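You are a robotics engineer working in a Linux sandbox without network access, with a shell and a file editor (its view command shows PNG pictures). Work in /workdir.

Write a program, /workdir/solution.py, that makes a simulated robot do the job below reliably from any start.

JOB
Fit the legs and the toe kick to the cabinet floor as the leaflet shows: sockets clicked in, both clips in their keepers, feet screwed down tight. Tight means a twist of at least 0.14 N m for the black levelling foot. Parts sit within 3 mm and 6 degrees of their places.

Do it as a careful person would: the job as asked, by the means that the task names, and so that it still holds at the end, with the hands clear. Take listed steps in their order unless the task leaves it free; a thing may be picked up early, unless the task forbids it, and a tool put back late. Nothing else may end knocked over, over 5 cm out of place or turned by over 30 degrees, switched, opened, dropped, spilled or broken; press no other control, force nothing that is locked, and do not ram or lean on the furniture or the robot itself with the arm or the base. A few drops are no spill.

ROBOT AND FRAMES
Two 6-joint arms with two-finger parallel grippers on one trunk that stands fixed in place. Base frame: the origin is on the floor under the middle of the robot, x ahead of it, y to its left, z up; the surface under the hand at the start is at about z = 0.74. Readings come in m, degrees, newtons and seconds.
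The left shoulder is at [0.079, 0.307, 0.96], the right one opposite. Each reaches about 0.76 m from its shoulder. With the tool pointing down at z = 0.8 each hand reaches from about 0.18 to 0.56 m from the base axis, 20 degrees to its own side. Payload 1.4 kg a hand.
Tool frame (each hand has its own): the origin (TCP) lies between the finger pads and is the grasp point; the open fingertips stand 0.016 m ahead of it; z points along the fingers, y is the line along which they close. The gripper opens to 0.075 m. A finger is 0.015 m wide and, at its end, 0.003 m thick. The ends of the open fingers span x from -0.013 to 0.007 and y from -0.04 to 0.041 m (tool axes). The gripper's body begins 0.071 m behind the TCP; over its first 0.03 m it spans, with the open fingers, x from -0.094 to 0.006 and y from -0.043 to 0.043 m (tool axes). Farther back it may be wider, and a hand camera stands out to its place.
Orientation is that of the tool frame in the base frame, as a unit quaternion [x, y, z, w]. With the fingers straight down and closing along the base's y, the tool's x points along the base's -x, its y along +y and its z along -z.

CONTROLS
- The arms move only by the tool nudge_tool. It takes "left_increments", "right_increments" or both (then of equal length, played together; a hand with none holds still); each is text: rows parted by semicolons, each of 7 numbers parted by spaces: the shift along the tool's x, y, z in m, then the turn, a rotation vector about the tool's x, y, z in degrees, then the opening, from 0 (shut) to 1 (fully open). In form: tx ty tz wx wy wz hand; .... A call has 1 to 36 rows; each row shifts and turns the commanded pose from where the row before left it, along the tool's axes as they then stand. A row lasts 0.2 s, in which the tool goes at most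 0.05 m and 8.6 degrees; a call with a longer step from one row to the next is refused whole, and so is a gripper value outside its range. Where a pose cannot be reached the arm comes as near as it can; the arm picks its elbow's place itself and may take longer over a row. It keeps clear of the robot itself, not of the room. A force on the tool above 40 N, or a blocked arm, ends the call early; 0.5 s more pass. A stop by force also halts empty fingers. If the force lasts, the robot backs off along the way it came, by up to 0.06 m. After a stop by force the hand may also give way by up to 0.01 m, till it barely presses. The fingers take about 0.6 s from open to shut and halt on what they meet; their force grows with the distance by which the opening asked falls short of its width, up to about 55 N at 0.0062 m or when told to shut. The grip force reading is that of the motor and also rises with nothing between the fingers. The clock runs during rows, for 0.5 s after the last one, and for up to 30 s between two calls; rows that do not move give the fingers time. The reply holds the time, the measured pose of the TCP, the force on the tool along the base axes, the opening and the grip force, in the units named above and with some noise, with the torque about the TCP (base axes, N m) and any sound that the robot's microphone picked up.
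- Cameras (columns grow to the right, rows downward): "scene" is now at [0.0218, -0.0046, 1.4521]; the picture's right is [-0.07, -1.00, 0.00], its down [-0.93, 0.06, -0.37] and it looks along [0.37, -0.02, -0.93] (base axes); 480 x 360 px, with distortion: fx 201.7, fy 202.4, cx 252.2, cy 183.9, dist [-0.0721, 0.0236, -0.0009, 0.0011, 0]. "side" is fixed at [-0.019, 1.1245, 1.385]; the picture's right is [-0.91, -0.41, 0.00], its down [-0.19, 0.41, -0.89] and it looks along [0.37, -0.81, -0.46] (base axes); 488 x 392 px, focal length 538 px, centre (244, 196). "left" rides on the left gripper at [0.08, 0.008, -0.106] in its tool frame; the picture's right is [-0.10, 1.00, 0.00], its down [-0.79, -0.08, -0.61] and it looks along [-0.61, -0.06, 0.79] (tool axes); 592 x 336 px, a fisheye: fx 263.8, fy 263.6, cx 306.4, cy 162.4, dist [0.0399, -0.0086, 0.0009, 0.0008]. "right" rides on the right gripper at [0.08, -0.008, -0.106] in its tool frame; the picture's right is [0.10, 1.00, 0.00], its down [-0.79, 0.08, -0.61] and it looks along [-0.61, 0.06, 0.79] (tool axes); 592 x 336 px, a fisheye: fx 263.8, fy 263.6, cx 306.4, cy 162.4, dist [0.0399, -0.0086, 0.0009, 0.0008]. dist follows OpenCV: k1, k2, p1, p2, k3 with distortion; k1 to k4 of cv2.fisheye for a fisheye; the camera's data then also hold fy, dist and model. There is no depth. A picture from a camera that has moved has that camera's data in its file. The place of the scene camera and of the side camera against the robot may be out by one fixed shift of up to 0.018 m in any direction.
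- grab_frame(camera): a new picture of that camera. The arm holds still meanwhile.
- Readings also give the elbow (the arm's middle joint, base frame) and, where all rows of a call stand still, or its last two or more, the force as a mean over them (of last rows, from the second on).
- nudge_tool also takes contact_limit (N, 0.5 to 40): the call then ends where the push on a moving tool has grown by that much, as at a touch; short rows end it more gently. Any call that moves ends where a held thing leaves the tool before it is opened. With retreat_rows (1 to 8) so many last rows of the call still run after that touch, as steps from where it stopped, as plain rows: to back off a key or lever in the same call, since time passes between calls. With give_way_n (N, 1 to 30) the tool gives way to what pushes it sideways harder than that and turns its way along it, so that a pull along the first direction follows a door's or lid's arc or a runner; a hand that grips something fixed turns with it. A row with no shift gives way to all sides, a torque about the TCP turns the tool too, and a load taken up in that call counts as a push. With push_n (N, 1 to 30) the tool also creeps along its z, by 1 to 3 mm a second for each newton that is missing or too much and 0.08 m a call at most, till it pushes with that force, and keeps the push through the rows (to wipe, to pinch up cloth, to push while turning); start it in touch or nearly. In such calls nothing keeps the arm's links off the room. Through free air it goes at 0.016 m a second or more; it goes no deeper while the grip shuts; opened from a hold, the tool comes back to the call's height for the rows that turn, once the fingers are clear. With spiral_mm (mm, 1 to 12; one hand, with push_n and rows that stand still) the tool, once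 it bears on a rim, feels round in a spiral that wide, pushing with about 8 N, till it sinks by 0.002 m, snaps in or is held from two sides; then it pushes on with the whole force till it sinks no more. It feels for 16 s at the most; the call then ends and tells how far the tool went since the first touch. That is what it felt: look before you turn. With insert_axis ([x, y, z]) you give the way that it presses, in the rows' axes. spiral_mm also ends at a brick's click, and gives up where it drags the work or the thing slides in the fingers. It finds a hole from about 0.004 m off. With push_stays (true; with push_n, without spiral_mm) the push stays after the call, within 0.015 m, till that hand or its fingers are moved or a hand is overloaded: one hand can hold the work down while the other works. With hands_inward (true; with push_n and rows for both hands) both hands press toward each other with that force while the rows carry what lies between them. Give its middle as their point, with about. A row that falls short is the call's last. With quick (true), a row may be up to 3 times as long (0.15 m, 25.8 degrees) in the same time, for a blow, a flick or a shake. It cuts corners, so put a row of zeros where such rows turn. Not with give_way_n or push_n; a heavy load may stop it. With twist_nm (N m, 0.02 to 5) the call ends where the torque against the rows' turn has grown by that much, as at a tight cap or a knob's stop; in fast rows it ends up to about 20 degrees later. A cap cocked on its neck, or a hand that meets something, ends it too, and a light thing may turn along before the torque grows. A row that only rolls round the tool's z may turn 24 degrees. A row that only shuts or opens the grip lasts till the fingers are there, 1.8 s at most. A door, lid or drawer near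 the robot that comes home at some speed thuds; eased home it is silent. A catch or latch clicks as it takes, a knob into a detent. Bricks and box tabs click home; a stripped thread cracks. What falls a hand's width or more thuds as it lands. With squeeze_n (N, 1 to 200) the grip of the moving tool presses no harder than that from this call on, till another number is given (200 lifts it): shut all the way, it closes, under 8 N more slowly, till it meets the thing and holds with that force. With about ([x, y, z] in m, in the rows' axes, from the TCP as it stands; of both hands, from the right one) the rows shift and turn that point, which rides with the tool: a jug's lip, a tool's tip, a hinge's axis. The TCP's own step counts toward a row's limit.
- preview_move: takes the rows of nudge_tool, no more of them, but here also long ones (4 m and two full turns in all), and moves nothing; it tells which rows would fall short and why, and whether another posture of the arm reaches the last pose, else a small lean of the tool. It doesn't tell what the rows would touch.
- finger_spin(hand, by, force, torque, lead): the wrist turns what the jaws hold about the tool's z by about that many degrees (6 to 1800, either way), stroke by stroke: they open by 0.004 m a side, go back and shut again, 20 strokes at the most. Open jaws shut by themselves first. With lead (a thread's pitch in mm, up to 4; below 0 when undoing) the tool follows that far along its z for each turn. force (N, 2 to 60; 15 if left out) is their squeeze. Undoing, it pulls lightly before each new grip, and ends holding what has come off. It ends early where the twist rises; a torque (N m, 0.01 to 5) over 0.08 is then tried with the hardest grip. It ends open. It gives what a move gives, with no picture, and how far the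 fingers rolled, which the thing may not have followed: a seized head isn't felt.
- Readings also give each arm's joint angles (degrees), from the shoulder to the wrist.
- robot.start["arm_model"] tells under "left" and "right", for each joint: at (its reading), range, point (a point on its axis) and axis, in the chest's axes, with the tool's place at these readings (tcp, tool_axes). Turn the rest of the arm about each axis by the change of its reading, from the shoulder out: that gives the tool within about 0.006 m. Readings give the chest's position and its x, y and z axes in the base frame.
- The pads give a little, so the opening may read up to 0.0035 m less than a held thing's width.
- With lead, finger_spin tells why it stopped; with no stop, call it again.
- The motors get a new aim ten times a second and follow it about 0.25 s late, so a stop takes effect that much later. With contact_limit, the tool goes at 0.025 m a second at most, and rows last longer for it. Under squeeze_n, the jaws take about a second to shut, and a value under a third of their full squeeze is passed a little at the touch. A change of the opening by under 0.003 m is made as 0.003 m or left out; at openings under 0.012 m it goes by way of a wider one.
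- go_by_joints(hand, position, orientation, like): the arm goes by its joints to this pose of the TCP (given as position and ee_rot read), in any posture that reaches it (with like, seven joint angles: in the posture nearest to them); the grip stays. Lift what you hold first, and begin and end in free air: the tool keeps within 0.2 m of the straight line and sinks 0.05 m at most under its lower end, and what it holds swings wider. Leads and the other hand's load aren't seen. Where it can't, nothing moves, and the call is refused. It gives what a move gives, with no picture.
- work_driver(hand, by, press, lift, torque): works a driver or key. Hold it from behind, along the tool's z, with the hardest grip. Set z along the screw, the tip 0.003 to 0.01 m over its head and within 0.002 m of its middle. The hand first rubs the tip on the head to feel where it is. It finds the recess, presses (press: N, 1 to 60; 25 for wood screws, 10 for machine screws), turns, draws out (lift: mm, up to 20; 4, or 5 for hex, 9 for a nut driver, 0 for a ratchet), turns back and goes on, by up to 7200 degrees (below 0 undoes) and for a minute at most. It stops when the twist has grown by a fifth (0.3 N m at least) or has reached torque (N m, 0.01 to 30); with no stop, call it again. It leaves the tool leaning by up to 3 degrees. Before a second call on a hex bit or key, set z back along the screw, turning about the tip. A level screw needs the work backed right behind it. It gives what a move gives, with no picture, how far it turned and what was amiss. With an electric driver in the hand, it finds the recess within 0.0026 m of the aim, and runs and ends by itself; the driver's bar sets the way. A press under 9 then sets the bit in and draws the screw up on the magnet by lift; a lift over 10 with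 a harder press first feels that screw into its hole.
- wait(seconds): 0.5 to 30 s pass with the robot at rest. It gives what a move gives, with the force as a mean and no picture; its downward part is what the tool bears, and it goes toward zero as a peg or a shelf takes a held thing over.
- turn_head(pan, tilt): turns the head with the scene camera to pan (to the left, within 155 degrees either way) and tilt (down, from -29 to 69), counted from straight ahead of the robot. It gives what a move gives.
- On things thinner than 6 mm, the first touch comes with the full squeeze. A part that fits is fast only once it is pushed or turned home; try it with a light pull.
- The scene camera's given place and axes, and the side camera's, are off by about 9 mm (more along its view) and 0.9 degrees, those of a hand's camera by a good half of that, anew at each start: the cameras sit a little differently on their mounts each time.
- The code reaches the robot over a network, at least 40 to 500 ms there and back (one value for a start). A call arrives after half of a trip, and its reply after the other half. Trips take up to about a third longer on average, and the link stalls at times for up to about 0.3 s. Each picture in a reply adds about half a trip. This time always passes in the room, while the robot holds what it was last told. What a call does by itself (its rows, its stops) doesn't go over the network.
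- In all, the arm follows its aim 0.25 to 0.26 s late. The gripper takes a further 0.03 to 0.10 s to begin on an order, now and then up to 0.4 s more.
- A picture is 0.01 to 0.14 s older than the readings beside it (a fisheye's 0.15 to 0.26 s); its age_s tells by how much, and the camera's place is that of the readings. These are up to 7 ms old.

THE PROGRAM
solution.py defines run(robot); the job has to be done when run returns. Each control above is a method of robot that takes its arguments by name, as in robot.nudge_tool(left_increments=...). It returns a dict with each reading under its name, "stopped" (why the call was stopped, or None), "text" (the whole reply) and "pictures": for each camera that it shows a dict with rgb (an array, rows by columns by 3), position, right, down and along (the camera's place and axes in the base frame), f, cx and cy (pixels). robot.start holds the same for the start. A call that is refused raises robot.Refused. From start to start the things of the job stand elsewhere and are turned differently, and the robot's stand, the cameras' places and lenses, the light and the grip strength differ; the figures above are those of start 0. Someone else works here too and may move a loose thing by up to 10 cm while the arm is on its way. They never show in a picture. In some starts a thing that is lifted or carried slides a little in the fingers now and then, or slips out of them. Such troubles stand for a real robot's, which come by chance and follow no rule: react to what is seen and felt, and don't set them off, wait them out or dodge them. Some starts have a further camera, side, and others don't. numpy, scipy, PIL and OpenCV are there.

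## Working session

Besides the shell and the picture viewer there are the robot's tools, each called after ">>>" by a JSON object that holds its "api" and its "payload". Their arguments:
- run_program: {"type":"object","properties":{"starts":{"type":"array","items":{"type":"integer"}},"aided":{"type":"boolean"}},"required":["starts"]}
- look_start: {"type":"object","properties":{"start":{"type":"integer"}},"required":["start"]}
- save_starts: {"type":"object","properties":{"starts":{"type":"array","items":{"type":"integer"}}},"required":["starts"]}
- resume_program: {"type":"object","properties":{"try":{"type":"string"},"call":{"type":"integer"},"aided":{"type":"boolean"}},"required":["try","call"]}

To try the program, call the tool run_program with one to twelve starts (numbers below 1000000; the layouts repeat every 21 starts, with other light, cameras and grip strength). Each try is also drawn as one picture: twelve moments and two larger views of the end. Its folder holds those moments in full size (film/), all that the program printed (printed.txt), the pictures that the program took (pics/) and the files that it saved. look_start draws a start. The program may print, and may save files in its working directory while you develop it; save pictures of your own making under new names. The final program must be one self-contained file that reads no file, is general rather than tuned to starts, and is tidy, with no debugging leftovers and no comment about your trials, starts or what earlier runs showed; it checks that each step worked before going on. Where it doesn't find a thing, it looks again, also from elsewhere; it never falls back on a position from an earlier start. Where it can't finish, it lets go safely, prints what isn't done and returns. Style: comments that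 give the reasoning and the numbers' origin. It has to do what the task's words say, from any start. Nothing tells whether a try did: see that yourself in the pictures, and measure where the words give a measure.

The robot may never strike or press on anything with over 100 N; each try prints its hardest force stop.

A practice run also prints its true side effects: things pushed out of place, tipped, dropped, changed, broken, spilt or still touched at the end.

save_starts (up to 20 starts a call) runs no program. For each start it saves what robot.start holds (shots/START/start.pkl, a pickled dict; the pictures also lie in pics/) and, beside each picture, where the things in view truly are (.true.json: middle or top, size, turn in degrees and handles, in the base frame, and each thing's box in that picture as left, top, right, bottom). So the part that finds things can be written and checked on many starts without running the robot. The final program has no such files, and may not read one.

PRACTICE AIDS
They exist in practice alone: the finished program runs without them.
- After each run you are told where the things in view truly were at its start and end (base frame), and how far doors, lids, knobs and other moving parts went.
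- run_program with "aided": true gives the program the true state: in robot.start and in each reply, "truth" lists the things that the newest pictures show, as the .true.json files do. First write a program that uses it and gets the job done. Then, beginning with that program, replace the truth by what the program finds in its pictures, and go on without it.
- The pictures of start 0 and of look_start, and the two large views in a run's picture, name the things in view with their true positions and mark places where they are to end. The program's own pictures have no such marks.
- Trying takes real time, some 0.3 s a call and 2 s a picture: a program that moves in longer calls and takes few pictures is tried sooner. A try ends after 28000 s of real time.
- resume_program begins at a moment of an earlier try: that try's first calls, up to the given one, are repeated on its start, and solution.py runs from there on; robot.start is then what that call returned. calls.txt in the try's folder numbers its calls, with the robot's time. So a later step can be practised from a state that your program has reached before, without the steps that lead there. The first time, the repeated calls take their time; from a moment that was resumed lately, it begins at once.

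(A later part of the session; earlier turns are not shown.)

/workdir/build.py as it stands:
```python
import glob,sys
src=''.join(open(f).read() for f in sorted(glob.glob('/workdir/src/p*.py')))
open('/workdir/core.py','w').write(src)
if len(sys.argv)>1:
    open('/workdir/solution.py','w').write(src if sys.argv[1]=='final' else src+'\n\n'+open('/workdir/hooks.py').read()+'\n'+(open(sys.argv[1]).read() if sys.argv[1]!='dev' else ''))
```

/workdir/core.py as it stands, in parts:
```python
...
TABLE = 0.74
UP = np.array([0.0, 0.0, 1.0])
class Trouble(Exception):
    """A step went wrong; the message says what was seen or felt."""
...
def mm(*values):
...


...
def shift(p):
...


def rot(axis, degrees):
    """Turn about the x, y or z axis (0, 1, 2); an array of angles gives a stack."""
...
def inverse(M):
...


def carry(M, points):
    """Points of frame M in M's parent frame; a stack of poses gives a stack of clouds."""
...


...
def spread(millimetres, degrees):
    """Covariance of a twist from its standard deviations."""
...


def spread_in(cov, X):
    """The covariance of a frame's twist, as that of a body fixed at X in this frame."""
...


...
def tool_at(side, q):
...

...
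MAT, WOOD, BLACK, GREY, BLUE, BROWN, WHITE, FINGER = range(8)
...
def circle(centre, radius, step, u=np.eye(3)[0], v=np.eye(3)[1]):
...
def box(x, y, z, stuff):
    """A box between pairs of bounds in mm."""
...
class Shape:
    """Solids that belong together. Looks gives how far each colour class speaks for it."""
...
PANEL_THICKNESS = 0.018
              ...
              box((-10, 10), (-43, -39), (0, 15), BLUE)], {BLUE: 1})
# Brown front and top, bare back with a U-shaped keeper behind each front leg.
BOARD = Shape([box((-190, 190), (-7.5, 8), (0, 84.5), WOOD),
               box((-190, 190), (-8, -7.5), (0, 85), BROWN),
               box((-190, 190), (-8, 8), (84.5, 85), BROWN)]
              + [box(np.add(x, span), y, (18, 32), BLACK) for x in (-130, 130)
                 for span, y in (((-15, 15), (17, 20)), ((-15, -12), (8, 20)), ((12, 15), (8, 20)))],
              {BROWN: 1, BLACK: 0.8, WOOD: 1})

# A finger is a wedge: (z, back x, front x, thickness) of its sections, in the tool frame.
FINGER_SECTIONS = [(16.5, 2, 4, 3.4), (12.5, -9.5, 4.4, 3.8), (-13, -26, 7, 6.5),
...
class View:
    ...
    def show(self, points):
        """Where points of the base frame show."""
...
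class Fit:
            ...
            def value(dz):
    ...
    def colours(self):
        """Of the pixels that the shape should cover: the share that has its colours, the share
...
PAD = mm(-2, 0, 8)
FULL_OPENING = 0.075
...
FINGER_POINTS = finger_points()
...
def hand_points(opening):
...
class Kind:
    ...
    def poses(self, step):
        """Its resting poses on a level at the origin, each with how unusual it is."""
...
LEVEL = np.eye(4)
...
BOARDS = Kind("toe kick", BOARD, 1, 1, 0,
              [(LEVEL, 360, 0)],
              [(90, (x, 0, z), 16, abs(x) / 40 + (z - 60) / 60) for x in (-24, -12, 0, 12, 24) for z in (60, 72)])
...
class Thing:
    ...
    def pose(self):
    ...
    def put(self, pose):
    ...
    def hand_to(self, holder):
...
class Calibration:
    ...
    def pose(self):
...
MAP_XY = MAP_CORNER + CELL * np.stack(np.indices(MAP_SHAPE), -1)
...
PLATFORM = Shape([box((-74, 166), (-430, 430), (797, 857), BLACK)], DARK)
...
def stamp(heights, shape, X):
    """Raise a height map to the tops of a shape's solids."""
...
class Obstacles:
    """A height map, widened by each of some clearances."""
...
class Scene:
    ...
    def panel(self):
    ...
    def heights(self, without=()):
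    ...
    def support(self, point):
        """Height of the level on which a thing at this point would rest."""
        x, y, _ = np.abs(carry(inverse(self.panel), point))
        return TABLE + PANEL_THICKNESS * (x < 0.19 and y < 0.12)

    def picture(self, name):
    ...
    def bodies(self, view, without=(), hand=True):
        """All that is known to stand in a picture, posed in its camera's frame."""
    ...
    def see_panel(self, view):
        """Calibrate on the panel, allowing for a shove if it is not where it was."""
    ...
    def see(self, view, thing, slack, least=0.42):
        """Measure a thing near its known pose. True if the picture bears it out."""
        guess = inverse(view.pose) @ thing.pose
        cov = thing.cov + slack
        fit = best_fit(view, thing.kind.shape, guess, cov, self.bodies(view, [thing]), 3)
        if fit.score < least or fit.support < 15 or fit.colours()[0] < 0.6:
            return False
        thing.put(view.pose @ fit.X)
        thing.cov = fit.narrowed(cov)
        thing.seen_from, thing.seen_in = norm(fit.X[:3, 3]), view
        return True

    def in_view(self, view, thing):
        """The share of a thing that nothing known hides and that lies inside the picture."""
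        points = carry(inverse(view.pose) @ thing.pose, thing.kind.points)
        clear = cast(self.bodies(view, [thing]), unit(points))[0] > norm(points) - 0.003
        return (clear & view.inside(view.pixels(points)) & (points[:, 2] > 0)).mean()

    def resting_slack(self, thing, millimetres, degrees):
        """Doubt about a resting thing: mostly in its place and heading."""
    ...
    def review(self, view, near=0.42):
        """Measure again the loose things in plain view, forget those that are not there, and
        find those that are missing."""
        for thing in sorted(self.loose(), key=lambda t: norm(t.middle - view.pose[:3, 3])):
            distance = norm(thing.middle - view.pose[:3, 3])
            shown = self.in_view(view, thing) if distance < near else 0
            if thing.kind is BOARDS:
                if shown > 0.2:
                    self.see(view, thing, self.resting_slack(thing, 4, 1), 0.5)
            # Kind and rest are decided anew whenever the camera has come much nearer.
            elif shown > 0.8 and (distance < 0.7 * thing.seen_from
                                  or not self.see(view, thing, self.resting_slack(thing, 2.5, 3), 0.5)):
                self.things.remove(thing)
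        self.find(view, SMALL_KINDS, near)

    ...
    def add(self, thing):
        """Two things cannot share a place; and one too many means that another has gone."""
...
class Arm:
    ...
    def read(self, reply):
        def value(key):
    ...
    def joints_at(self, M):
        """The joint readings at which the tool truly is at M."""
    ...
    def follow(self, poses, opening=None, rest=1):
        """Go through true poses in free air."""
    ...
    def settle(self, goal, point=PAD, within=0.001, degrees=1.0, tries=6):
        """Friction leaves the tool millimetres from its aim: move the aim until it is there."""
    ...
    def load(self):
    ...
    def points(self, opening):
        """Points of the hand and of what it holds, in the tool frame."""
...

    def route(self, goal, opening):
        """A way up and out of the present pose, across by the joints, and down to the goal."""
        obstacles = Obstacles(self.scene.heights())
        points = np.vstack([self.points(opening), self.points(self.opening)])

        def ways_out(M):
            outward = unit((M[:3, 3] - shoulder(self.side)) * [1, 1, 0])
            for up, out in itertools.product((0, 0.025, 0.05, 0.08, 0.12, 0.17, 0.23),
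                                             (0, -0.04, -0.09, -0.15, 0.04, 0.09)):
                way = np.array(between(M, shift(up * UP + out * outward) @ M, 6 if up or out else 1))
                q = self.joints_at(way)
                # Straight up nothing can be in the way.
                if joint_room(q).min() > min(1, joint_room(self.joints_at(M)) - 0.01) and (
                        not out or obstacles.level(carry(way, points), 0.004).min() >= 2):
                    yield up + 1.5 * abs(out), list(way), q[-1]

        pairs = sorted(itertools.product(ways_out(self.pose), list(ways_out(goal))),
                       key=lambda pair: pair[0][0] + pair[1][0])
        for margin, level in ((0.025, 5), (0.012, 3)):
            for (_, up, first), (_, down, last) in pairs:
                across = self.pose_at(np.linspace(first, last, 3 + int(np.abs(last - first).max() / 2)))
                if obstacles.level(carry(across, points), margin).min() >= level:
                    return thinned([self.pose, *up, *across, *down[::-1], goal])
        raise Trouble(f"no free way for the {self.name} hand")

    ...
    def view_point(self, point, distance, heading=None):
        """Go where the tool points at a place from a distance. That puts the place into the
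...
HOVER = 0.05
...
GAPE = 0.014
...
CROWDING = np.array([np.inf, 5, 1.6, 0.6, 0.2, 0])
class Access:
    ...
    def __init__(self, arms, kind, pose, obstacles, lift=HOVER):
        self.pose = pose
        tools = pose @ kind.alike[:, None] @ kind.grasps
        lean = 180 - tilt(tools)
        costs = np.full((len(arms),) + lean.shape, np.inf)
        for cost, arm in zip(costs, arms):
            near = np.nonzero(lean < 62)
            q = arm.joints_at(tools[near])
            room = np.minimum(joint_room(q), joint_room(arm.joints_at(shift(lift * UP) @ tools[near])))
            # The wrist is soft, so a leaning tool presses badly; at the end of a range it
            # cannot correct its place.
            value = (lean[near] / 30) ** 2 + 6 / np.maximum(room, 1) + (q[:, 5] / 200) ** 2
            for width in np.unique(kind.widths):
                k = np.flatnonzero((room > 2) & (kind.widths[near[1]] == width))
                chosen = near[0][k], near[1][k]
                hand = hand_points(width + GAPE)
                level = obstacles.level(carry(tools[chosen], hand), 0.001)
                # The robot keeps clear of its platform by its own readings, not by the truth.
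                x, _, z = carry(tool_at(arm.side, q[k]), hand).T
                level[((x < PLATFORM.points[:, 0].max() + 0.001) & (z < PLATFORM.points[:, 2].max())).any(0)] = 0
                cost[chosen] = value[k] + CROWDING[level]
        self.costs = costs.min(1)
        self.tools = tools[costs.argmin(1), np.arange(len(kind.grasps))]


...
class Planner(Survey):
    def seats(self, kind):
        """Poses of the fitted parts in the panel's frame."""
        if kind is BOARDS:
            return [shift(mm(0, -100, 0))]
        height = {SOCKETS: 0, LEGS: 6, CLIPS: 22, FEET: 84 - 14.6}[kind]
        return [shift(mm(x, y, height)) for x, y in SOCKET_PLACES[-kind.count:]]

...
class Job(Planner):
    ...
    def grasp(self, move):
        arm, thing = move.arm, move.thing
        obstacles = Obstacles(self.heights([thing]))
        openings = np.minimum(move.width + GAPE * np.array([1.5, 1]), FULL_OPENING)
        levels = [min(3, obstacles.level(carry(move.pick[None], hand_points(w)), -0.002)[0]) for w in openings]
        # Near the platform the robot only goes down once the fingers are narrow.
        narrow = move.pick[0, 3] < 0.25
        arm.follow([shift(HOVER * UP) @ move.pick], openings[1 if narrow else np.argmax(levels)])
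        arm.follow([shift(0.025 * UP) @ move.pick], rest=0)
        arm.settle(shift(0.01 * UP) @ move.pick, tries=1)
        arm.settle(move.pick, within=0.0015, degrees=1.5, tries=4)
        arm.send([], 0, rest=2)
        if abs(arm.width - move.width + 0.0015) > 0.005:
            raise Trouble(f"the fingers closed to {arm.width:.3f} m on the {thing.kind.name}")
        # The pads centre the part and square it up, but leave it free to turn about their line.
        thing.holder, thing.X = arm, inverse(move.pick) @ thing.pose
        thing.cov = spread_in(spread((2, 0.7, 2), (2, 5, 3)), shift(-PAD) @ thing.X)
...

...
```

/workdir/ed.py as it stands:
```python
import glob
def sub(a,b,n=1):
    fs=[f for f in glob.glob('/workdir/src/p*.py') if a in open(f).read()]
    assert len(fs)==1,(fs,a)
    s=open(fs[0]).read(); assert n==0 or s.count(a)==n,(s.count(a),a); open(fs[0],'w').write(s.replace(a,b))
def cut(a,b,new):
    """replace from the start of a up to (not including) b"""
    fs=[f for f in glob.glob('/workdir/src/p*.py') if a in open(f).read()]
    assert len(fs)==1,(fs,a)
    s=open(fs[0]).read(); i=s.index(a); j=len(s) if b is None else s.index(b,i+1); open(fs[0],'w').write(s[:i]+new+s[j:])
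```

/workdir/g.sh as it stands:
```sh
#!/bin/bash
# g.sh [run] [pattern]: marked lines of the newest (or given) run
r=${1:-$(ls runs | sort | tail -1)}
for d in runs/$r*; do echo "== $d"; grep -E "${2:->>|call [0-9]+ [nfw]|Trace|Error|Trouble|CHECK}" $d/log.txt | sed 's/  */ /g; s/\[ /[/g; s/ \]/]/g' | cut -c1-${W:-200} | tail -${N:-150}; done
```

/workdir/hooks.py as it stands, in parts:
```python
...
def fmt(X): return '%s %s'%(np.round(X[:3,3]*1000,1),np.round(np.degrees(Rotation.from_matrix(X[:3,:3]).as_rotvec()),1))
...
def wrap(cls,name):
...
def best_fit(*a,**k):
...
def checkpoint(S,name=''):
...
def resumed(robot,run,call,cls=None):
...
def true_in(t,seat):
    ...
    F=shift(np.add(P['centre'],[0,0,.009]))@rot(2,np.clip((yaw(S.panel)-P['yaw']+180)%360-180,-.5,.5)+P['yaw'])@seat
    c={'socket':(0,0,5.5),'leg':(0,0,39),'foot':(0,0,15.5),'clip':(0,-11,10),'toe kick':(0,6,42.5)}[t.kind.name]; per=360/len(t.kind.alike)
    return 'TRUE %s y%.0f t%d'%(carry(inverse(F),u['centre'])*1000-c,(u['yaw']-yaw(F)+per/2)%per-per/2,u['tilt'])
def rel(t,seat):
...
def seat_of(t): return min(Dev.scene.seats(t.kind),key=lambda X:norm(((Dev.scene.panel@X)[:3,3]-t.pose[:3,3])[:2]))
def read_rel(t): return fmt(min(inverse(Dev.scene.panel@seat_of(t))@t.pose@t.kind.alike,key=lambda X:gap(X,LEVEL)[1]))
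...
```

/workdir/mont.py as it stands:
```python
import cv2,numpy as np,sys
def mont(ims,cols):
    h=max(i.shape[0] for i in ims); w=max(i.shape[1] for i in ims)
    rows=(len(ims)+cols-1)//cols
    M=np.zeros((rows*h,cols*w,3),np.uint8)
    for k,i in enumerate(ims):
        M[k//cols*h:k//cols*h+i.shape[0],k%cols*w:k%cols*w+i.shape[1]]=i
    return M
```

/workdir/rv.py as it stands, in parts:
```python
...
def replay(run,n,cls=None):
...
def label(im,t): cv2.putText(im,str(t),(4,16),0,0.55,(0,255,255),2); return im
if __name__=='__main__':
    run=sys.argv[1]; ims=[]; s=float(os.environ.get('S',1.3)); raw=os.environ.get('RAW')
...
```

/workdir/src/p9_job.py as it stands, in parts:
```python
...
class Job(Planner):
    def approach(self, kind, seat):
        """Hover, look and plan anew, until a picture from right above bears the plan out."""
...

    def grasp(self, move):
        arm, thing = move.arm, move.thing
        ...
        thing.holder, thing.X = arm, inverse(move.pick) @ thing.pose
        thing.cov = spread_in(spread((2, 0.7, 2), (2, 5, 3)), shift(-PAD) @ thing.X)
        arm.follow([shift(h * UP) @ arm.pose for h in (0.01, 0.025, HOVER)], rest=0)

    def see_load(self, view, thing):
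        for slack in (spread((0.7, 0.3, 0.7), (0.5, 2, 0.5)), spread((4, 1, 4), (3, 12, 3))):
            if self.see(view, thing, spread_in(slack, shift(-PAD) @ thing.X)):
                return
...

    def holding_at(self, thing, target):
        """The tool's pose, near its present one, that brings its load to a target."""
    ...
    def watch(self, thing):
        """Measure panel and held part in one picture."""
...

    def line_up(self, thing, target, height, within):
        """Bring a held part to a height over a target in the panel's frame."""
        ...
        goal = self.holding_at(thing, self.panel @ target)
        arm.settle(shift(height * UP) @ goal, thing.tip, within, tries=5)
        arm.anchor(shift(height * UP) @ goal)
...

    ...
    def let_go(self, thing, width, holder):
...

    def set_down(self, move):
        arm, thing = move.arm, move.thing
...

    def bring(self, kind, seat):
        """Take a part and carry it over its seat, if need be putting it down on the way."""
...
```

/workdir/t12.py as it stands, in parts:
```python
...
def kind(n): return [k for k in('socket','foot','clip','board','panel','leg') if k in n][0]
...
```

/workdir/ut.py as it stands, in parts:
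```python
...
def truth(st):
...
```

View /workdir/tmp/a.png

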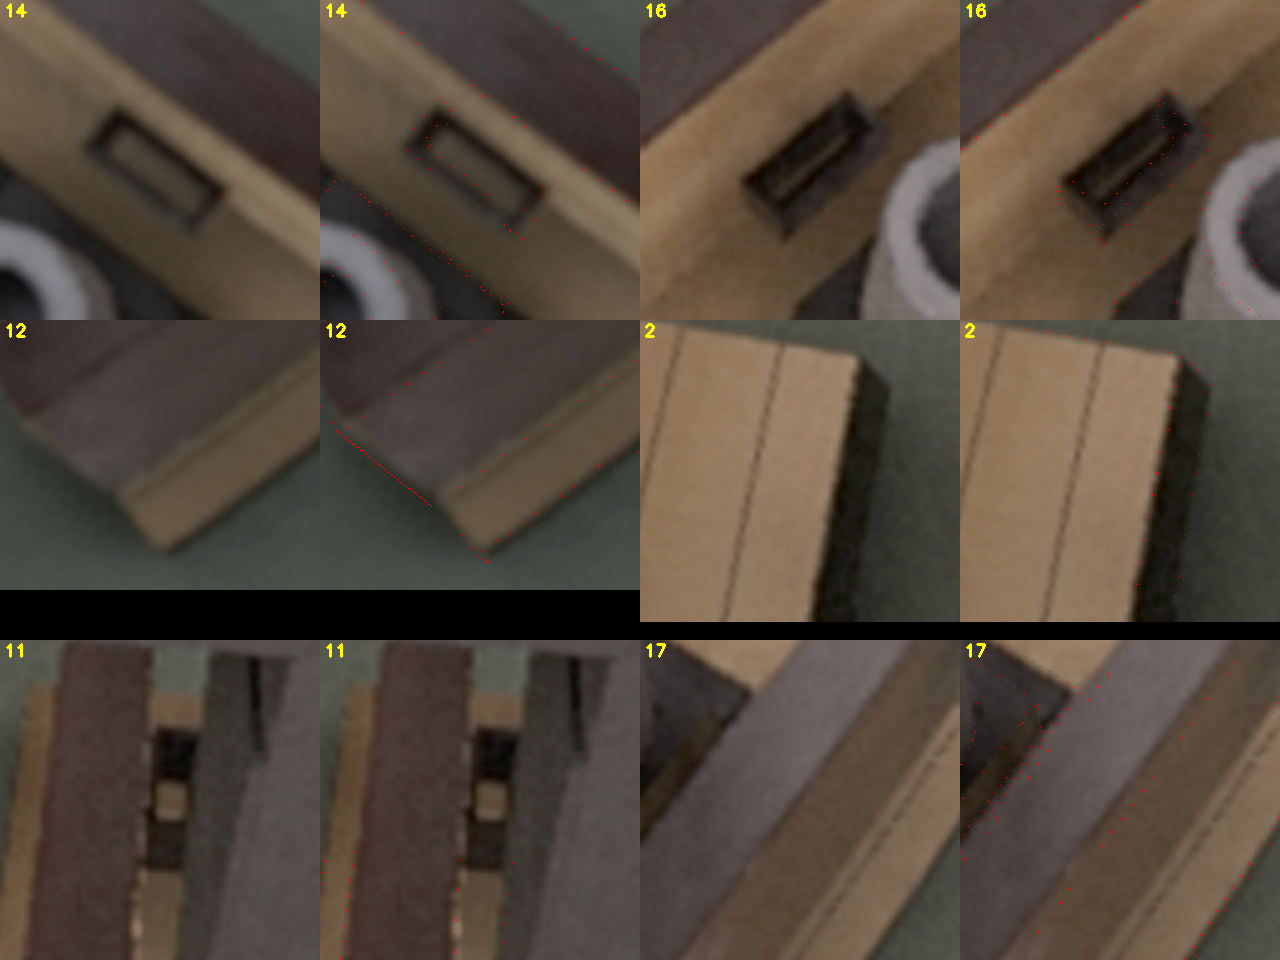

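```bash
cd /workdir && cat > rect.py <<'EOF'
from rv import *
log=lambda *a:None
import builtins
def rect(v,F,cx,cy,z,half=25,s=8,txt=''):
    a=(np.arange(2*half*s)+.5)/s-half; X,Y=np.meshgrid(a+cx,cy-a)
    uv=v.show(carry(F,np.dstack([X,Y,np.full(X.shape,z)])/1000)).astype('float32')
    im=cv2.remap(v.rgb,uv,None,cv2.INTER_CUBIC); im=np.ascontiguousarray((255*np.clip(im/np.percentile(im,99),0,1)**0.6).astype('uint8')[:,:,::-1])
    for k in range(-half//5*5,half+1,5):
        for j in range(-half//5*5,half+1,5): cv2.circle(im,(int((k+half)*s),int((j+half)*s)),1+(k==0 and j==0),(0,0,255),-1)
    return label(im,txt)
if __name__=='__main__':
    ims=[]
    for n,x in ((14,-130),(16,130)):
        S,v=replay('024',n); S.see_panel(v); t=[t for t in S.things if t.kind is BOARDS][0]
        t.X=shift(mm(0,-98,0)); t.cov=np.zeros((6,6)); 
        f=best_fit(v,BOARD,inverse(v.pose)@t.pose,spread_in(spread((2,2,0.1),(0.02,0.02,0.5)),LEVEL),S.bodies(v,[t]),3); t.put(v.pose@f.X); print(n,fmt(t.X),f.quality)
        ims+=[rect(v,t.pose,x,15,32,txt=f'{n} z32'),rect(v,t.pose,x,0,85,txt='top')]
    for n,x in ((2,165),(3,165)):
        S,v=replay('024',n); S.see_panel(v); ims.append(rect(v,S.panel,x,-100,0,txt=f'{n} panel'))
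    cv2.imwrite('tmp/a.png',mont(ims,3))
EOF
python3 rect.py | grep -v learn
```

```text
14 [  0.1 -96.2  -0.1] [ 0.  -0.   0.2] 0.7610143716838972
16 [ -0.9 -96.7  -0. ] [0.  0.  0.1] 0.8017986442603922
```

View /workdir/tmp/a.png

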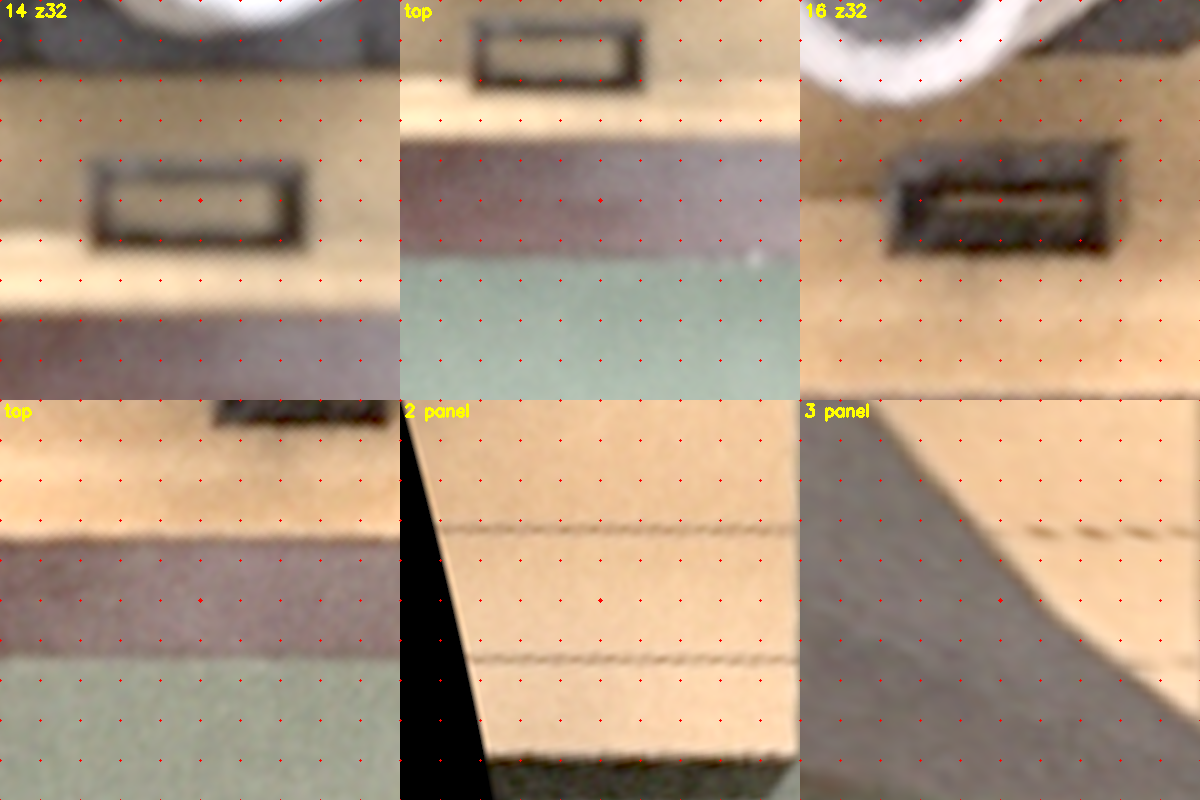

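```bash
cd /workdir && python3 - <<'EOF'
import json,glob
seen=set()
for f in glob.glob('shots/8/pics/*.true.json'):
    for t in json.load(open(f))['things']:
        if t['name'] not in seen: seen.add(t['name']); print(t)
EOF
grep -n "" shapefit.py | head -50
```

```text
{'name': 'cabinet floor panel', 'centre': [0.403, 0.046, 0.749], 'size': [0.38, 0.24, 0.018], 'yaw': -87.0, 'tilt': 0, 'foot_top_z': [0.74, 0.758], 'box': [158, 145, 287, 238]}
{'name': 'grey cabinet leg', 'centre': [0.653, 0.304, 0.779], 'size': [0.032, 0.032, 0.078], 'yaw': 82.0, 'tilt': 0, 'foot_top_z': [0.74, 0.818], 'box': [104, 233, 127, 272]}
{'name': 'blue toe kick clip', 'centre': [0.476, 0.552, 0.75], 'size': [0.042, 0.064, 0.02], 'yaw': -121.0, 'tilt': 0, 'foot_top_z': [0.74, 0.76], 'box': [219, 328, 260, 358]}
{'name': 'brown toe kick board', 'centre': [0.207, 0.035, 0.782], 'size': [0.38, 0.028, 0.085], 'yaw': 92.0, 'tilt': 0, 'foot_top_z': [0.74, 0.825], 'box': [257, 120, 318, 212]}
{'name': 'black leg socket', 'centre': [0.344, -0.399, 0.756], 'size': [0.07, 0.044, 0.033], 'yaw': -43.0, 'tilt': 0, 'foot_top_z': [0.74, 0.773], 'box': [193, 110, 213, 124]}
{'name': 'black levelling foot', 'centre': [0.408, 0.413, 0.76], 'size': [0.048, 0.048, 0.031], 'yaw': -31.0, 'tilt': 0, 'foot_top_z': [0.745, 0.776], 'box': [241, 259, 267, 283]}
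1:from shapes import *
2:from mont import mont
3:import inspect,pickle
4:np.set_printoptions(precision=2,suppress=True,linewidth=200)
5:def shapefit(fn,items,free,par=None,it=5,cov=sigma(2,1.5),reach=2.0):
6:    """items: list of [view, others, X]"""
7:    par={k:v.default for k,v in inspect.signature(fn).parameters.items()}|(par or {})
8:    for _ in range(it):
9:        sh=fn(**par); alt=[fn(**(par|{k:par[k]+0.1})) for k in free]; H=np.eye(len(free))*1.0; g=np.zeros(len(free)); Q=[]; ols=[]
10:        for itm in items:
11:            v,B,X=itm
12:            r=fit(v,sh,X,cov,B,None,rounds=2,clear=3,coarse=False)
13:            if r is None: continue
14:            X=itm[2]=r['X']; ol=Outline(v,sh,X,B,None,clear=3); off,st=snap(v,ol,reach); Q.append(r['quality']); ols.append((v,ol))
15:            Jp=np.einsum('ni,nik->nk',ol.n,ol.J); Js=np.zeros((len(off),len(free)))
16:            for j,a in enumerate(alt):
17:                o2=Outline(v,a,X,B,None,clear=3); dd=np.linalg.norm(ol.uv[:,None]-o2.uv,axis=-1)+1e3*(np.abs(ol.n@o2.n.T)<0.98)+1e3*(np.linalg.norm(ol.P[:,None]-o2.P,axis=-1)>0.0015)
18:                k=dd.argmin(1); Js[:,j]=np.where(dd.min(1)<3,((o2.uv[k]-ol.uv)*unit(ol.n+o2.n[k]*np.sign((ol.n*o2.n[k]).sum(1))[:,None])).sum(1)/0.1,0)
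19:            w=ol.w*st/(1+(off/1.2)**2); A=Jp.T@(Jp*w[:,None])+np.linalg.inv(cov); Bm=Jp.T@(Js*w[:,None])
20:            H+=Js.T@(Js*w[:,None])-Bm.T@np.linalg.solve(A,Bm); g+=Js.T@(w*off)-Bm.T@np.linalg.solve(A,Jp.T@(w*off))
21:        d=np.linalg.solve(H,g)
22:        for k,x in zip(free,d): par[k]=round(float(par[k]+np.clip(1.3*x,-1.5,1.5)),2)
23:    print(fn.__name__,'q %.3f'%np.mean(Q),par,'sd',np.sqrt(np.diag(np.linalg.inv(H))))
24:    return par,ols
25:def tile(v,ol,n=150,s=3):
26:    c=ol.uv.mean(0); return draw(v,[ol],s,[c[0]-n/2,c[1]-n/2,c[0]+n/2,c[1]+n/2],0.5)
27:if __name__=='__main__':
28:    D=pickle.load(open('tmp/parts.pkl','rb')); ims=[]
29:    for k,fn,free in(('socket',socket_shape,['tp','H','a','b','pr','pl']),('leg',leg_shape,['a','sl','bore','H']),('foot',foot_shape,['sl','sr','r']),('clip',clip_shape,['bore','H','w','L','t','z0','Ha'])):
30:        par,ols=shapefit(fn,[[a[2],a[3],a[4]] for a in D[k] if a[5]>0.45],free,it=8)
31:        ims+=[tile(*o) for o in ols[:2]+ols[-2:]]
32:    cv2.imwrite('tmp/a.png',mont(ims,4))
```

```bash
cd /workdir && cat > t23.py <<'EOF'
from rect import *
ims=[]
for n,x in ((12,-130),(17,130),(15,100),(16,170),(16,70),(14,-170)):
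    S,v=replay('024',n); S.see_panel(v)
    ims.append(rect(v,S.panel,x,-100,0,txt=f'{n} z0'))
for n,x in ((12,-130),(17,130),(15,100),(16,170),(11,50),(14,-170)):
    S,v=replay('024',n); S.see_panel(v)
    ims.append(rect(v,S.panel,x,-100,85,txt=f'{n} z85 cam %s'%np.round(carry(inverse(S.panel),v.pose[:3,3])*1000).astype(int)))
cv2.imwrite('tmp/a.png',cv2.resize(mont(ims,3),None,fx=.8,fy=.8,interpolation=cv2.INTER_AREA))
EOF
python3 t23.py | grep -v learn
```

```text
(no output)
```

View /workdir/tmp/a.png

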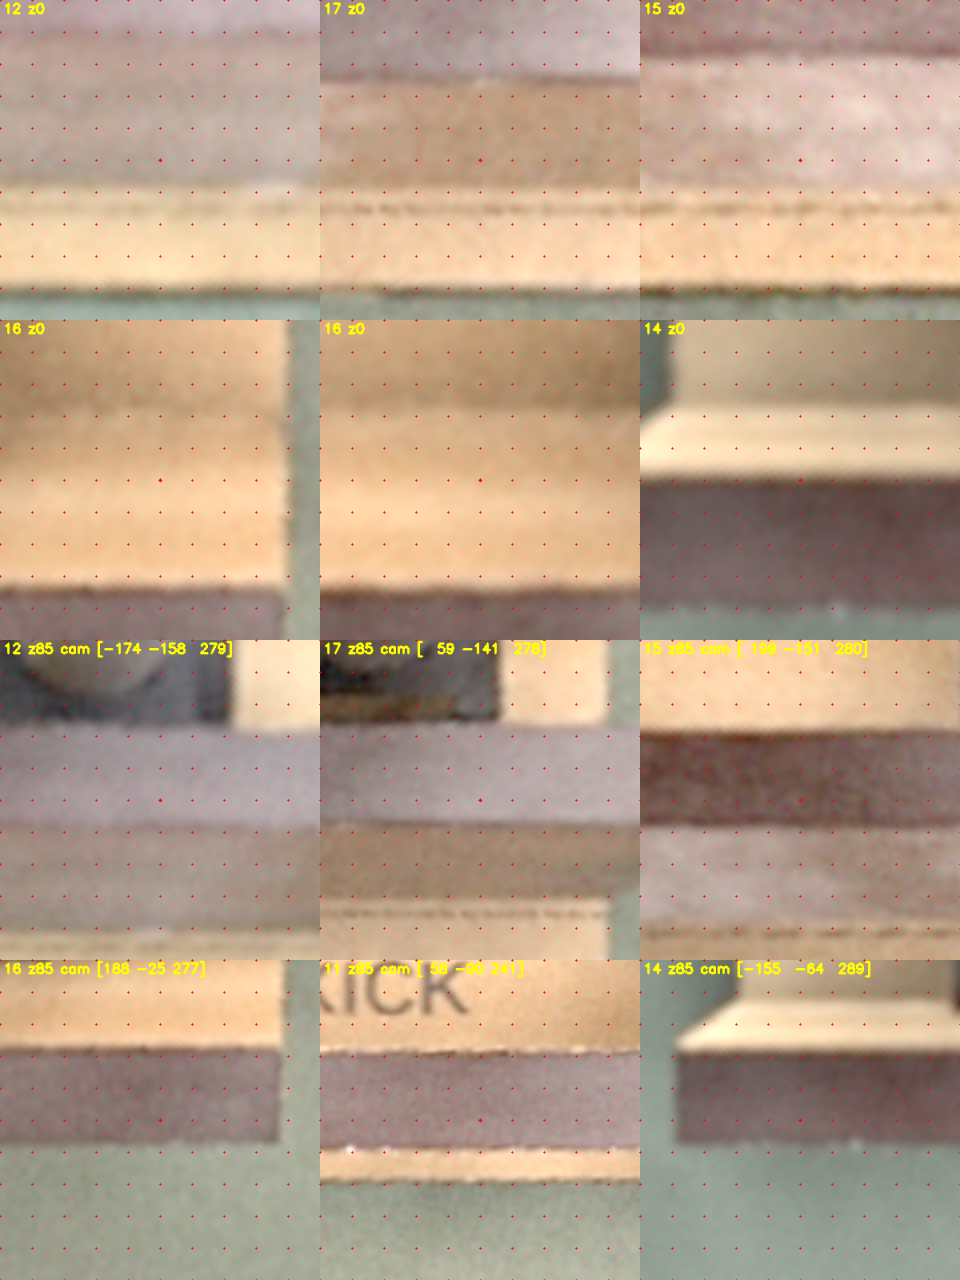

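```bash
cd /workdir && python3 - <<'EOF'
from ed import *
cut('# Brown front and top, bare back','# A finger is a wedge','''# Brown front and top, bare back with a loop, the keeper, for each front leg.
BOARD = Shape([box((-190, 190), (-7.3, 7.8), (0, 84.5), WOOD),
               box((-190, 190), (-7.8, -7.3), (0, 85), BROWN),
               box((-190, 190), (-7.8, 7.8), (84.5, 85), BROWN)]
              + [box(np.add(x, span), y, (18, 32), BLACK) for x in (-130, 130)
                 for span, y in (((-14, 14), (7.8, 10.5)), ((-14, 14), (18, 20.5)),
                                 ((-14, -11.5), (8, 20)), ((11.5, 14), (8, 20)))],
              {BROWN: 1, BLACK: 0.8, WOOD: 1})

''')
sub('''        if fit.score < least or fit.support < 15 or fit.colours()[0] < 0.6:
''','''        # The board is glossy and takes on the colours around it.
        if fit.score < least or fit.support < 15 or fit.colours()[0] < (0.3 if thing.kind is BOARDS else 0.6):
''')
sub('''    def in_view(self, view, thing):''','''    def see_standing(self, view, thing, millimetres, degrees):
        """Measure a thing that is known to stand upright on the table or the panel."""
        X = thing.pose
        thing.put(shift([*X[:2, 3], self.support(X[:3, 3])]) @ rot(2, np.degrees(np.arctan2(X[1, 0], X[0, 0]))))
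        thing.cov[2:5] = thing.cov[:, 2:5] = 0
        return self.see(view, thing, spread((millimetres, millimetres, 0.5), (0.15, 0.15, degrees)), 0.5)

    def in_view(self, view, thing):''')
sub('''                    self.see(view, thing, self.resting_slack(thing, 4, 1), 0.5)
''','''                    self.see_standing(view, thing, 3, 1)
''')
sub('''        return TABLE + PANEL_THICKNESS * (x < 0.19 and y < 0.12)''','''        return self.panel[2, 3] if x < 0.19 and y < 0.12 else TABLE''')
sub('''return [shift(mm(0, -100, 0))]''','''return [shift(mm(0, -99.8, 0))]''')
sub('''        thing.cov = spread_in(spread((2, 0.7, 2), (2, 5, 3)), shift(-PAD) @ thing.X)
''','''        thing.cov = spread_in(spread((2, 0.7, 2), (2, 5, 3)), shift(-PAD) @ thing.X)
        if thing.kind is BOARDS:
            # From within its own plane the camera cannot tell the board's height and slope.
            thing.cov = spread_in(spread((0.5, 0.7, 0.5), (0.7, 0.2, 2)), shift(-PAD) @ thing.X)
''')
sub('''        for slack in (spread((0.7, 0.3, 0.7), (0.5, 2, 0.5)), spread((4, 1, 4), (3, 12, 3))):
''','''        steady = spread(0.2, 0.15) if thing.kind is BOARDS else spread((0.7, 0.3, 0.7), (0.5, 2, 0.5))
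        for slack in (steady, spread((4, 1, 4), (3, 12, 3))):
''')
cut('    def set_down(self, move):','    def bring(self','''    def lower(self, thing, most):
        """Go down in small steps until the thing is felt to stand."""
        arm, borne = thing.holder, []
        for _ in range(int(most / 0.002)):
            arm.send([shift(-0.002 * UP) @ arm.aim], rest=2)
            borne.append(arm.force[2])
            # The first step only turns the joints' friction round.
            if borne[-1] > min(borne[1:], default=np.inf) + (7 if thing.kind is BOARDS else 4):
                return

    def set_down(self, move):
        arm, thing = move.arm, move.thing
        self.watch(thing)
        arm.settle(shift(0.008 * UP) @ self.holding_at(thing, move.target), thing.tip, 0.003, 2, tries=2)
        self.lower(thing, 0.022)
        self.let_go(thing, move.width, None)

''')
s=open('src/p9_job.py').read()
s+='''
    def board_error(self, board):
        """Look at both ends of the board. How far its keepers are off, along it and across."""
        for end in mm((-130, -80, 30), (130, -80, 30)):
            point = carry(self.panel, end)
            arm = self.arms["left" if point[1] > 0 else "right"]
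            arm.view_point(point, 0.1)
            view = self.picture(arm.name)
            self.see_panel(view)
            if not self.see_standing(view, board, 0.3, 0.1) and not self.see_standing(view, board, 6, 3):
                raise Trouble("the toe kick is not where it was put")
        keepers = mm((-130, 14, 0), (130, 14, 0))
        return np.abs(carry(board.X, keepers) - carry(self.seats(BOARDS)[0], keepers)).max(0)[:2]

    def fit_board(self, seat):
        move = self.bring(BOARDS, seat)
        board, height = move.thing, 0.008
        for _ in range(5):
            self.line_up(board, seat, height, 0.002)
            self.line_up(board, seat, height, 0.0004, 0.15)
            self.lower(board, 0.022)
            self.let_go(board, move.width, self.calibration)
            board.cov += spread(2, 1)
            if (self.board_error(board) < [0.0012, 0.0009]).all():
                return
            board.hand_to(None)
            move, height = self.approach(BOARDS, seat), 0.005
            self.grasp(move, 0.01)
        raise Trouble("the toe kick does not stay in its place")
'''
open('src/p9_job.py','w').write(s)
sub('def line_up(self, thing, target, height, within):','def line_up(self, thing, target, height, within, degrees=1.0):')
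sub('thing.tip, within, tries=5)','thing.tip, within, degrees, tries=5)')
sub('def grasp(self, move):','def grasp(self, move, lift=HOVER):')
sub('''        arm.follow([shift(h * UP) @ arm.pose for h in (0.01, 0.025, HOVER)], rest=0)''','''        arm.follow([shift(h * lift * UP) @ arm.pose for h in (0.2, 0.5, 1)], rest=0)''')
EOF
cat >> hooks.py <<'EOF'
@wrap(Job,'lower')
def _(old,S,t,most):
    A=t.holder; o=A.send; z=[]
    def send(*a,**k):
        r=o(*a,**k); z.append((round(A.pose[2,3]*1000,1),round(A.force[2],1))); return r
    A.send=send; old(S,t,most); del A.send; log('>> lower',' '.join('%.1f:%.1f'%p for p in z),read_rel(t))
@wrap(Job,'board_error')
def _(old,S,t):
    e=old(S,t); log('>> board_error',e*1000,rel(t,seat_of(t))); return e
EOF
sed -i "s/'toe kick':(0,6,42.5)/'toe kick':(0,4,42.5)/" hooks.py
cat > e3.py <<'EOF'
@guarded
def run(robot):
    S=resumed(robot,'019_start8',278)
    m=(MAP_XY[...,0]<0.26)&(S.fixed>0.79); S.fixed[m]=TABLE; stamp(S.fixed,PLATFORM,LEVEL)
    S.fit_board(S.seats(BOARDS)[0]); checkpoint(S)
EOF
python3 build.py e3.py
```

```text
(no output)
```

>>> {"api": "resume_program", "payload": {"try": "019_start8", "call": 278, "aided": true}}

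```text
start 8: the program ran to its end; ended at 609 s after 27 calls; force stops 0; side effects: none; picture: runs/025_start8/film.png
truly, at the start (base frame, m): cabinet floor panel middle [0.403, 0.046, 0.749], turned -87.0 degrees; grey cabinet leg middle [0.653, 0.304, 0.779], turned 82.0 degrees; grey cabinet leg middle [0.483, 0.287, 0.779], turned 0.0 degrees; grey cabinet leg middle [0.315, -0.308, 0.779], turned -42.0 degrees; grey cabinet leg middle [0.583, -0.434, 0.779], turned -74.0 degrees; blue toe kick clip middle [0.476, 0.552, 0.75], turned -121.0 degrees; blue toe kick clip middle [0.653, -0.281, 0.75], turned -158.0 degrees; brown toe kick board middle [0.207, 0.035, 0.782], turned 92.0 degrees; black leg socket middle [0.344, -0.399, 0.756], turned -43.0 degrees; black levelling foot middle [0.408, 0.413, 0.76], turned -31.0 degrees; black leg socket middle [0.38, -0.235, 0.759], turned -90.0 degrees; black levelling foot middle [0.565, 0.298, 0.755], turned 109.0 degrees; black leg socket middle [0.235, -0.357, 0.756], turned -167.0 degrees; black levelling foot middle [0.293, 0.301, 0.755], turned -144.0 degrees; black leg socket middle [0.493, -0.409, 0.756], turned 3.0 degrees; black levelling foot middle [0.581, 0.148, 0.755], turned 26.0 degrees
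truly, at the end (base frame, m): cabinet floor panel middle [0.403, 0.046, 0.749], turned -87.0 degrees; grey cabinet leg middle [0.352, 0.174, 0.803], turned 3.0 degrees; grey cabinet leg middle [0.477, 0.179, 0.803], turned 3.0 degrees; grey cabinet leg middle [0.489, -0.081, 0.803], turned 2.0 degrees; grey cabinet leg middle [0.364, -0.087, 0.803], turned 93.0 degrees; blue toe kick clip middle [0.476, 0.552, 0.75], turned -121.0 degrees; blue toe kick clip middle [0.653, -0.281, 0.75], turned -158.0 degrees; brown toe kick board middle [0.225, -0.199, 0.754], turned 97.0 degrees; black leg socket middle [0.476, 0.179, 0.764], turned -87.0 degrees; black levelling foot middle [0.408, 0.413, 0.76], turned -31.0 degrees; black leg socket middle [0.489, -0.08, 0.764], turned -87.0 degrees; black levelling foot middle [0.565, 0.298, 0.755], turned 109.0 degrees; black leg socket middle [0.352, 0.173, 0.764], turned 93.0 degrees; black levelling foot middle [0.293, 0.301, 0.755], turned -144.0 degrees; black leg socket middle [0.364, -0.086, 0.764], turned 93.0 degrees; black levelling foot middle [0.581, 0.148, 0.755], turned 26.0 degrees
.bring(BOARDS, seat)
  File "solution.py", line 1772, in bring
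    self.grasp(move)
    ~~~~~~~~~~^^^^^^
  File "solution.py", line 1675, in grasp
    raise Trouble(f"the fingers closed to {arm.width:.3f} m on the {thing.kind.name}")
<run_path>.Trouble: the fingers closed to 0.000 m on the toe kick
```

```bash
cd /workdir && ./g.sh "" ">>|plan|call [0-9]+ [nfw]|Trace|Error|Trouble|CHECK|see |settle"
```

```text
== runs/025_start8
 1 plan toe kick [207 38 780] right c7.6 g204 w0.2 lean1 room31 roll24 -> lean0 room10 roll-106 [240 -200 740] STAGE 1.4s
 8 see True q0.69 s0.66 n436 c0.95 [-4.1 -1.1 1.4] [0. 0. -0.2] toe kick [1 -1 2] y-0 t0/0 d0.25
 10 plan toe kick [208 34 784] right c6.5 g164 w0.0 lean0 room32 roll24 -> lean0 room13 roll53 [240 -200 740] STAGE 1.4s
 11 settle False 1 [-1.6 -3.3 -0.6] [-0.5 -0. -0.3]
 12 settle True 1 [1.4 0. -0.2] [-0.1 -0.1 -0.4]
 17 see True q0.86 s0.83 n155 c0.90 [0.2 -0.8 -1.2] [-0. -0.2 -0.] toe kick [0 -1 1] y-0 t1/0 d0.20
 17 >> watch 2 q0.86 [232.4 -73.7 4.7] [1.1 -0.1 177.3] TRUE [234.4 -84.6 3.5] y178 t0
 18 settle True 1 [1.5 -1.5 -0.7] [-0.4 -0.5 0.3]
 22 >> lower 816.7:-2.4 814.7:-1.8 812.4:-2.6 810.4:1.0 810.0:8.9 [235.6 -72.9 -17.2] [0.4 0.6 177.5]
 23 plan toe kick [233 -201 782] right c2.5 g184 w0.0 lean0 room10 roll-106 -> lean0 room25 roll35 [304 39 758] final 0.0s
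 27 see True q0.86 s0.84 n569 c0.92 [0.4 -1.5 1.1] [0.1 0. -0.4] toe kick [0 -3 2] y-0 t0/0 d0.24
 27 plan toe kick [235 -201 784] right c1.5 g184 w0.0 lean0 room10 roll-107 -> lean0 room25 roll35 [304 39 758] final 0.0s
 29 settle False 1 [-0.3 -1.4 3.5] [-0.5 -0.2 0.6]
 30 settle True 2 [0.7 -1.1 0.3] [-0.3 -0.2 -0.1]
 30 Traceback (most recent call last):
 raise Trouble(f"the fingers closed to {arm.width:.3f} m on the {thing.kind.name}")
<run_path>.Trouble: the fingers closed to 0.000 m on the toe kick
```

View /workdir/runs/025_start8/film.png

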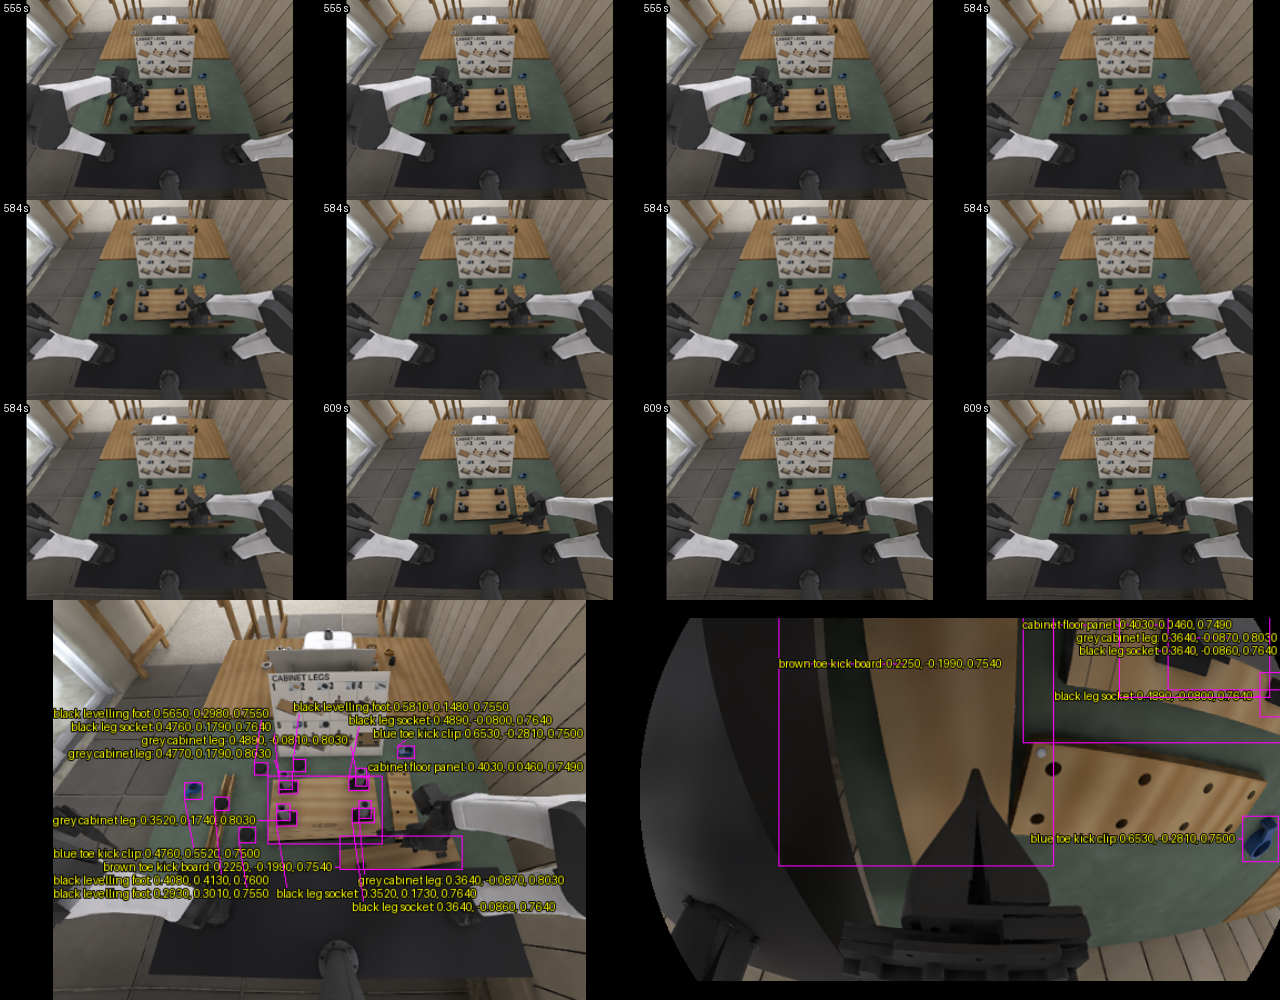

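```bash
cd /workdir && tail -14 runs/025_start8/calls.txt; ls runs/025_start8 runs/025_start8/film | head -50; S=1.1 python3 rv.py 025 2 3
```

```text
292 585.5 s nudge_tool
293 586.9 s nudge_tool
294 588.2 s nudge_tool
295 589.5 s nudge_tool
296 591.1 s nudge_tool
297 592.8 s nudge_tool
298 600.2 s nudge_tool
299 600.5 s grab_frame
300 602.6 s nudge_tool
301 603.6 s nudge_tool
302 604.7 s nudge_tool
303 605.8 s nudge_tool
304 607.1 s nudge_tool
305 608.5 s nudge_tool
runs/025_start8:
calls.txt
film
film.png
log.txt
pics
printed.txt
solution.py
v001.gz
v002.gz
v003.gz

runs/025_start8/film:
00_555s.png
01_555s.png
02_555s.png
03_584s.png
04_584s.png
05_584s.png
06_584s.png
07_584s.png
08_584s.png
09_609s.png
10_609s.png
11_609s.png
```

```bash
cd /workdir && python3 - <<'EOF'
from ed import *
cut('''        obstacles = Obstacles(self.heights([thing]))
        openings =''','''        arm.send([], 0, rest=2)''','''        obstacles = Obstacles(self.heights([thing]))
        # As wide as the things around allow; the robot judges its way by the present opening.
        openings = np.minimum(move.width + GAPE * np.array([2.5, 2, 1.5, 1]), FULL_OPENING)
        levels = [min(3, arm.clearance(move.pick[None], w, obstacles)[0]) for w in openings]
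        arm.send([], openings[np.argmax(levels)], rest=2)
        # The tool rests up to a centimetre off its aim, so it settles before the tips pass the top.
        above = 0.006 + carry(thing.pose, thing.kind.points)[:, 2].max() - carry(move.pick, FINGER_POINTS)[:, 2].min()
        if arm.pose[2, 3] > move.pick[2, 3] + above - 0.006:
            arm.settle(shift(above * UP) @ move.pick, within=0.002, degrees=2, tries=3)
        arm.settle(shift(above / 2 * UP) @ move.pick, tries=1)
        arm.settle(move.pick, within=0.0015, degrees=1.5, tries=4)
''')
sub('''                hand = hand_points(width + GAPE)
                level = obstacles.level(carry(tools[chosen], hand), 0.001)
                # The robot keeps clear of its platform by its own readings, not by the truth.
                x, _, z = carry(tool_at(arm.side, q[k]), hand).T
                level[((x < PLATFORM.points[:, 0].max() + 0.001) & (z < PLATFORM.points[:, 2].max())).any(0)] = 0
                cost[chosen] = value[k] + CROWDING[level]
''','''                cost[chosen] = value[k] + CROWDING[arm.clearance(tools[chosen], width + GAPE, obstacles)]
''')
sub('''    def route(self, goal, opening):''','''    def clearance(self, tools, opening, obstacles):
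        """The level of clearance that the empty hand has at each of these poses."""
        hand = hand_points(opening)
        # The robot keeps clear of its platform by its own readings, not by the truth.
        x, _, z = carry(tool_at(self.side, self.joints_at(tools)), hand).T
        edge, _, top = PLATFORM.points.max(0)
        return obstacles.level(carry(tools, hand), 0.001) * ~((x < edge + 0.001) & (z < top)).any(0)

    def route(self, goal, opening):''')
sub('''        if arm.pose[2, 3] > move.pick[2, 3] + above - 0.006:
            arm.settle(shift(above * UP) @ move.pick, within=0.002, degrees=2, tries=3)
''','''        arm.settle(shift(above * UP) @ move.pick, within=0.002, degrees=2, tries=3)
''')
EOF
python3 build.py e3.py
```

```text
(no output)
```

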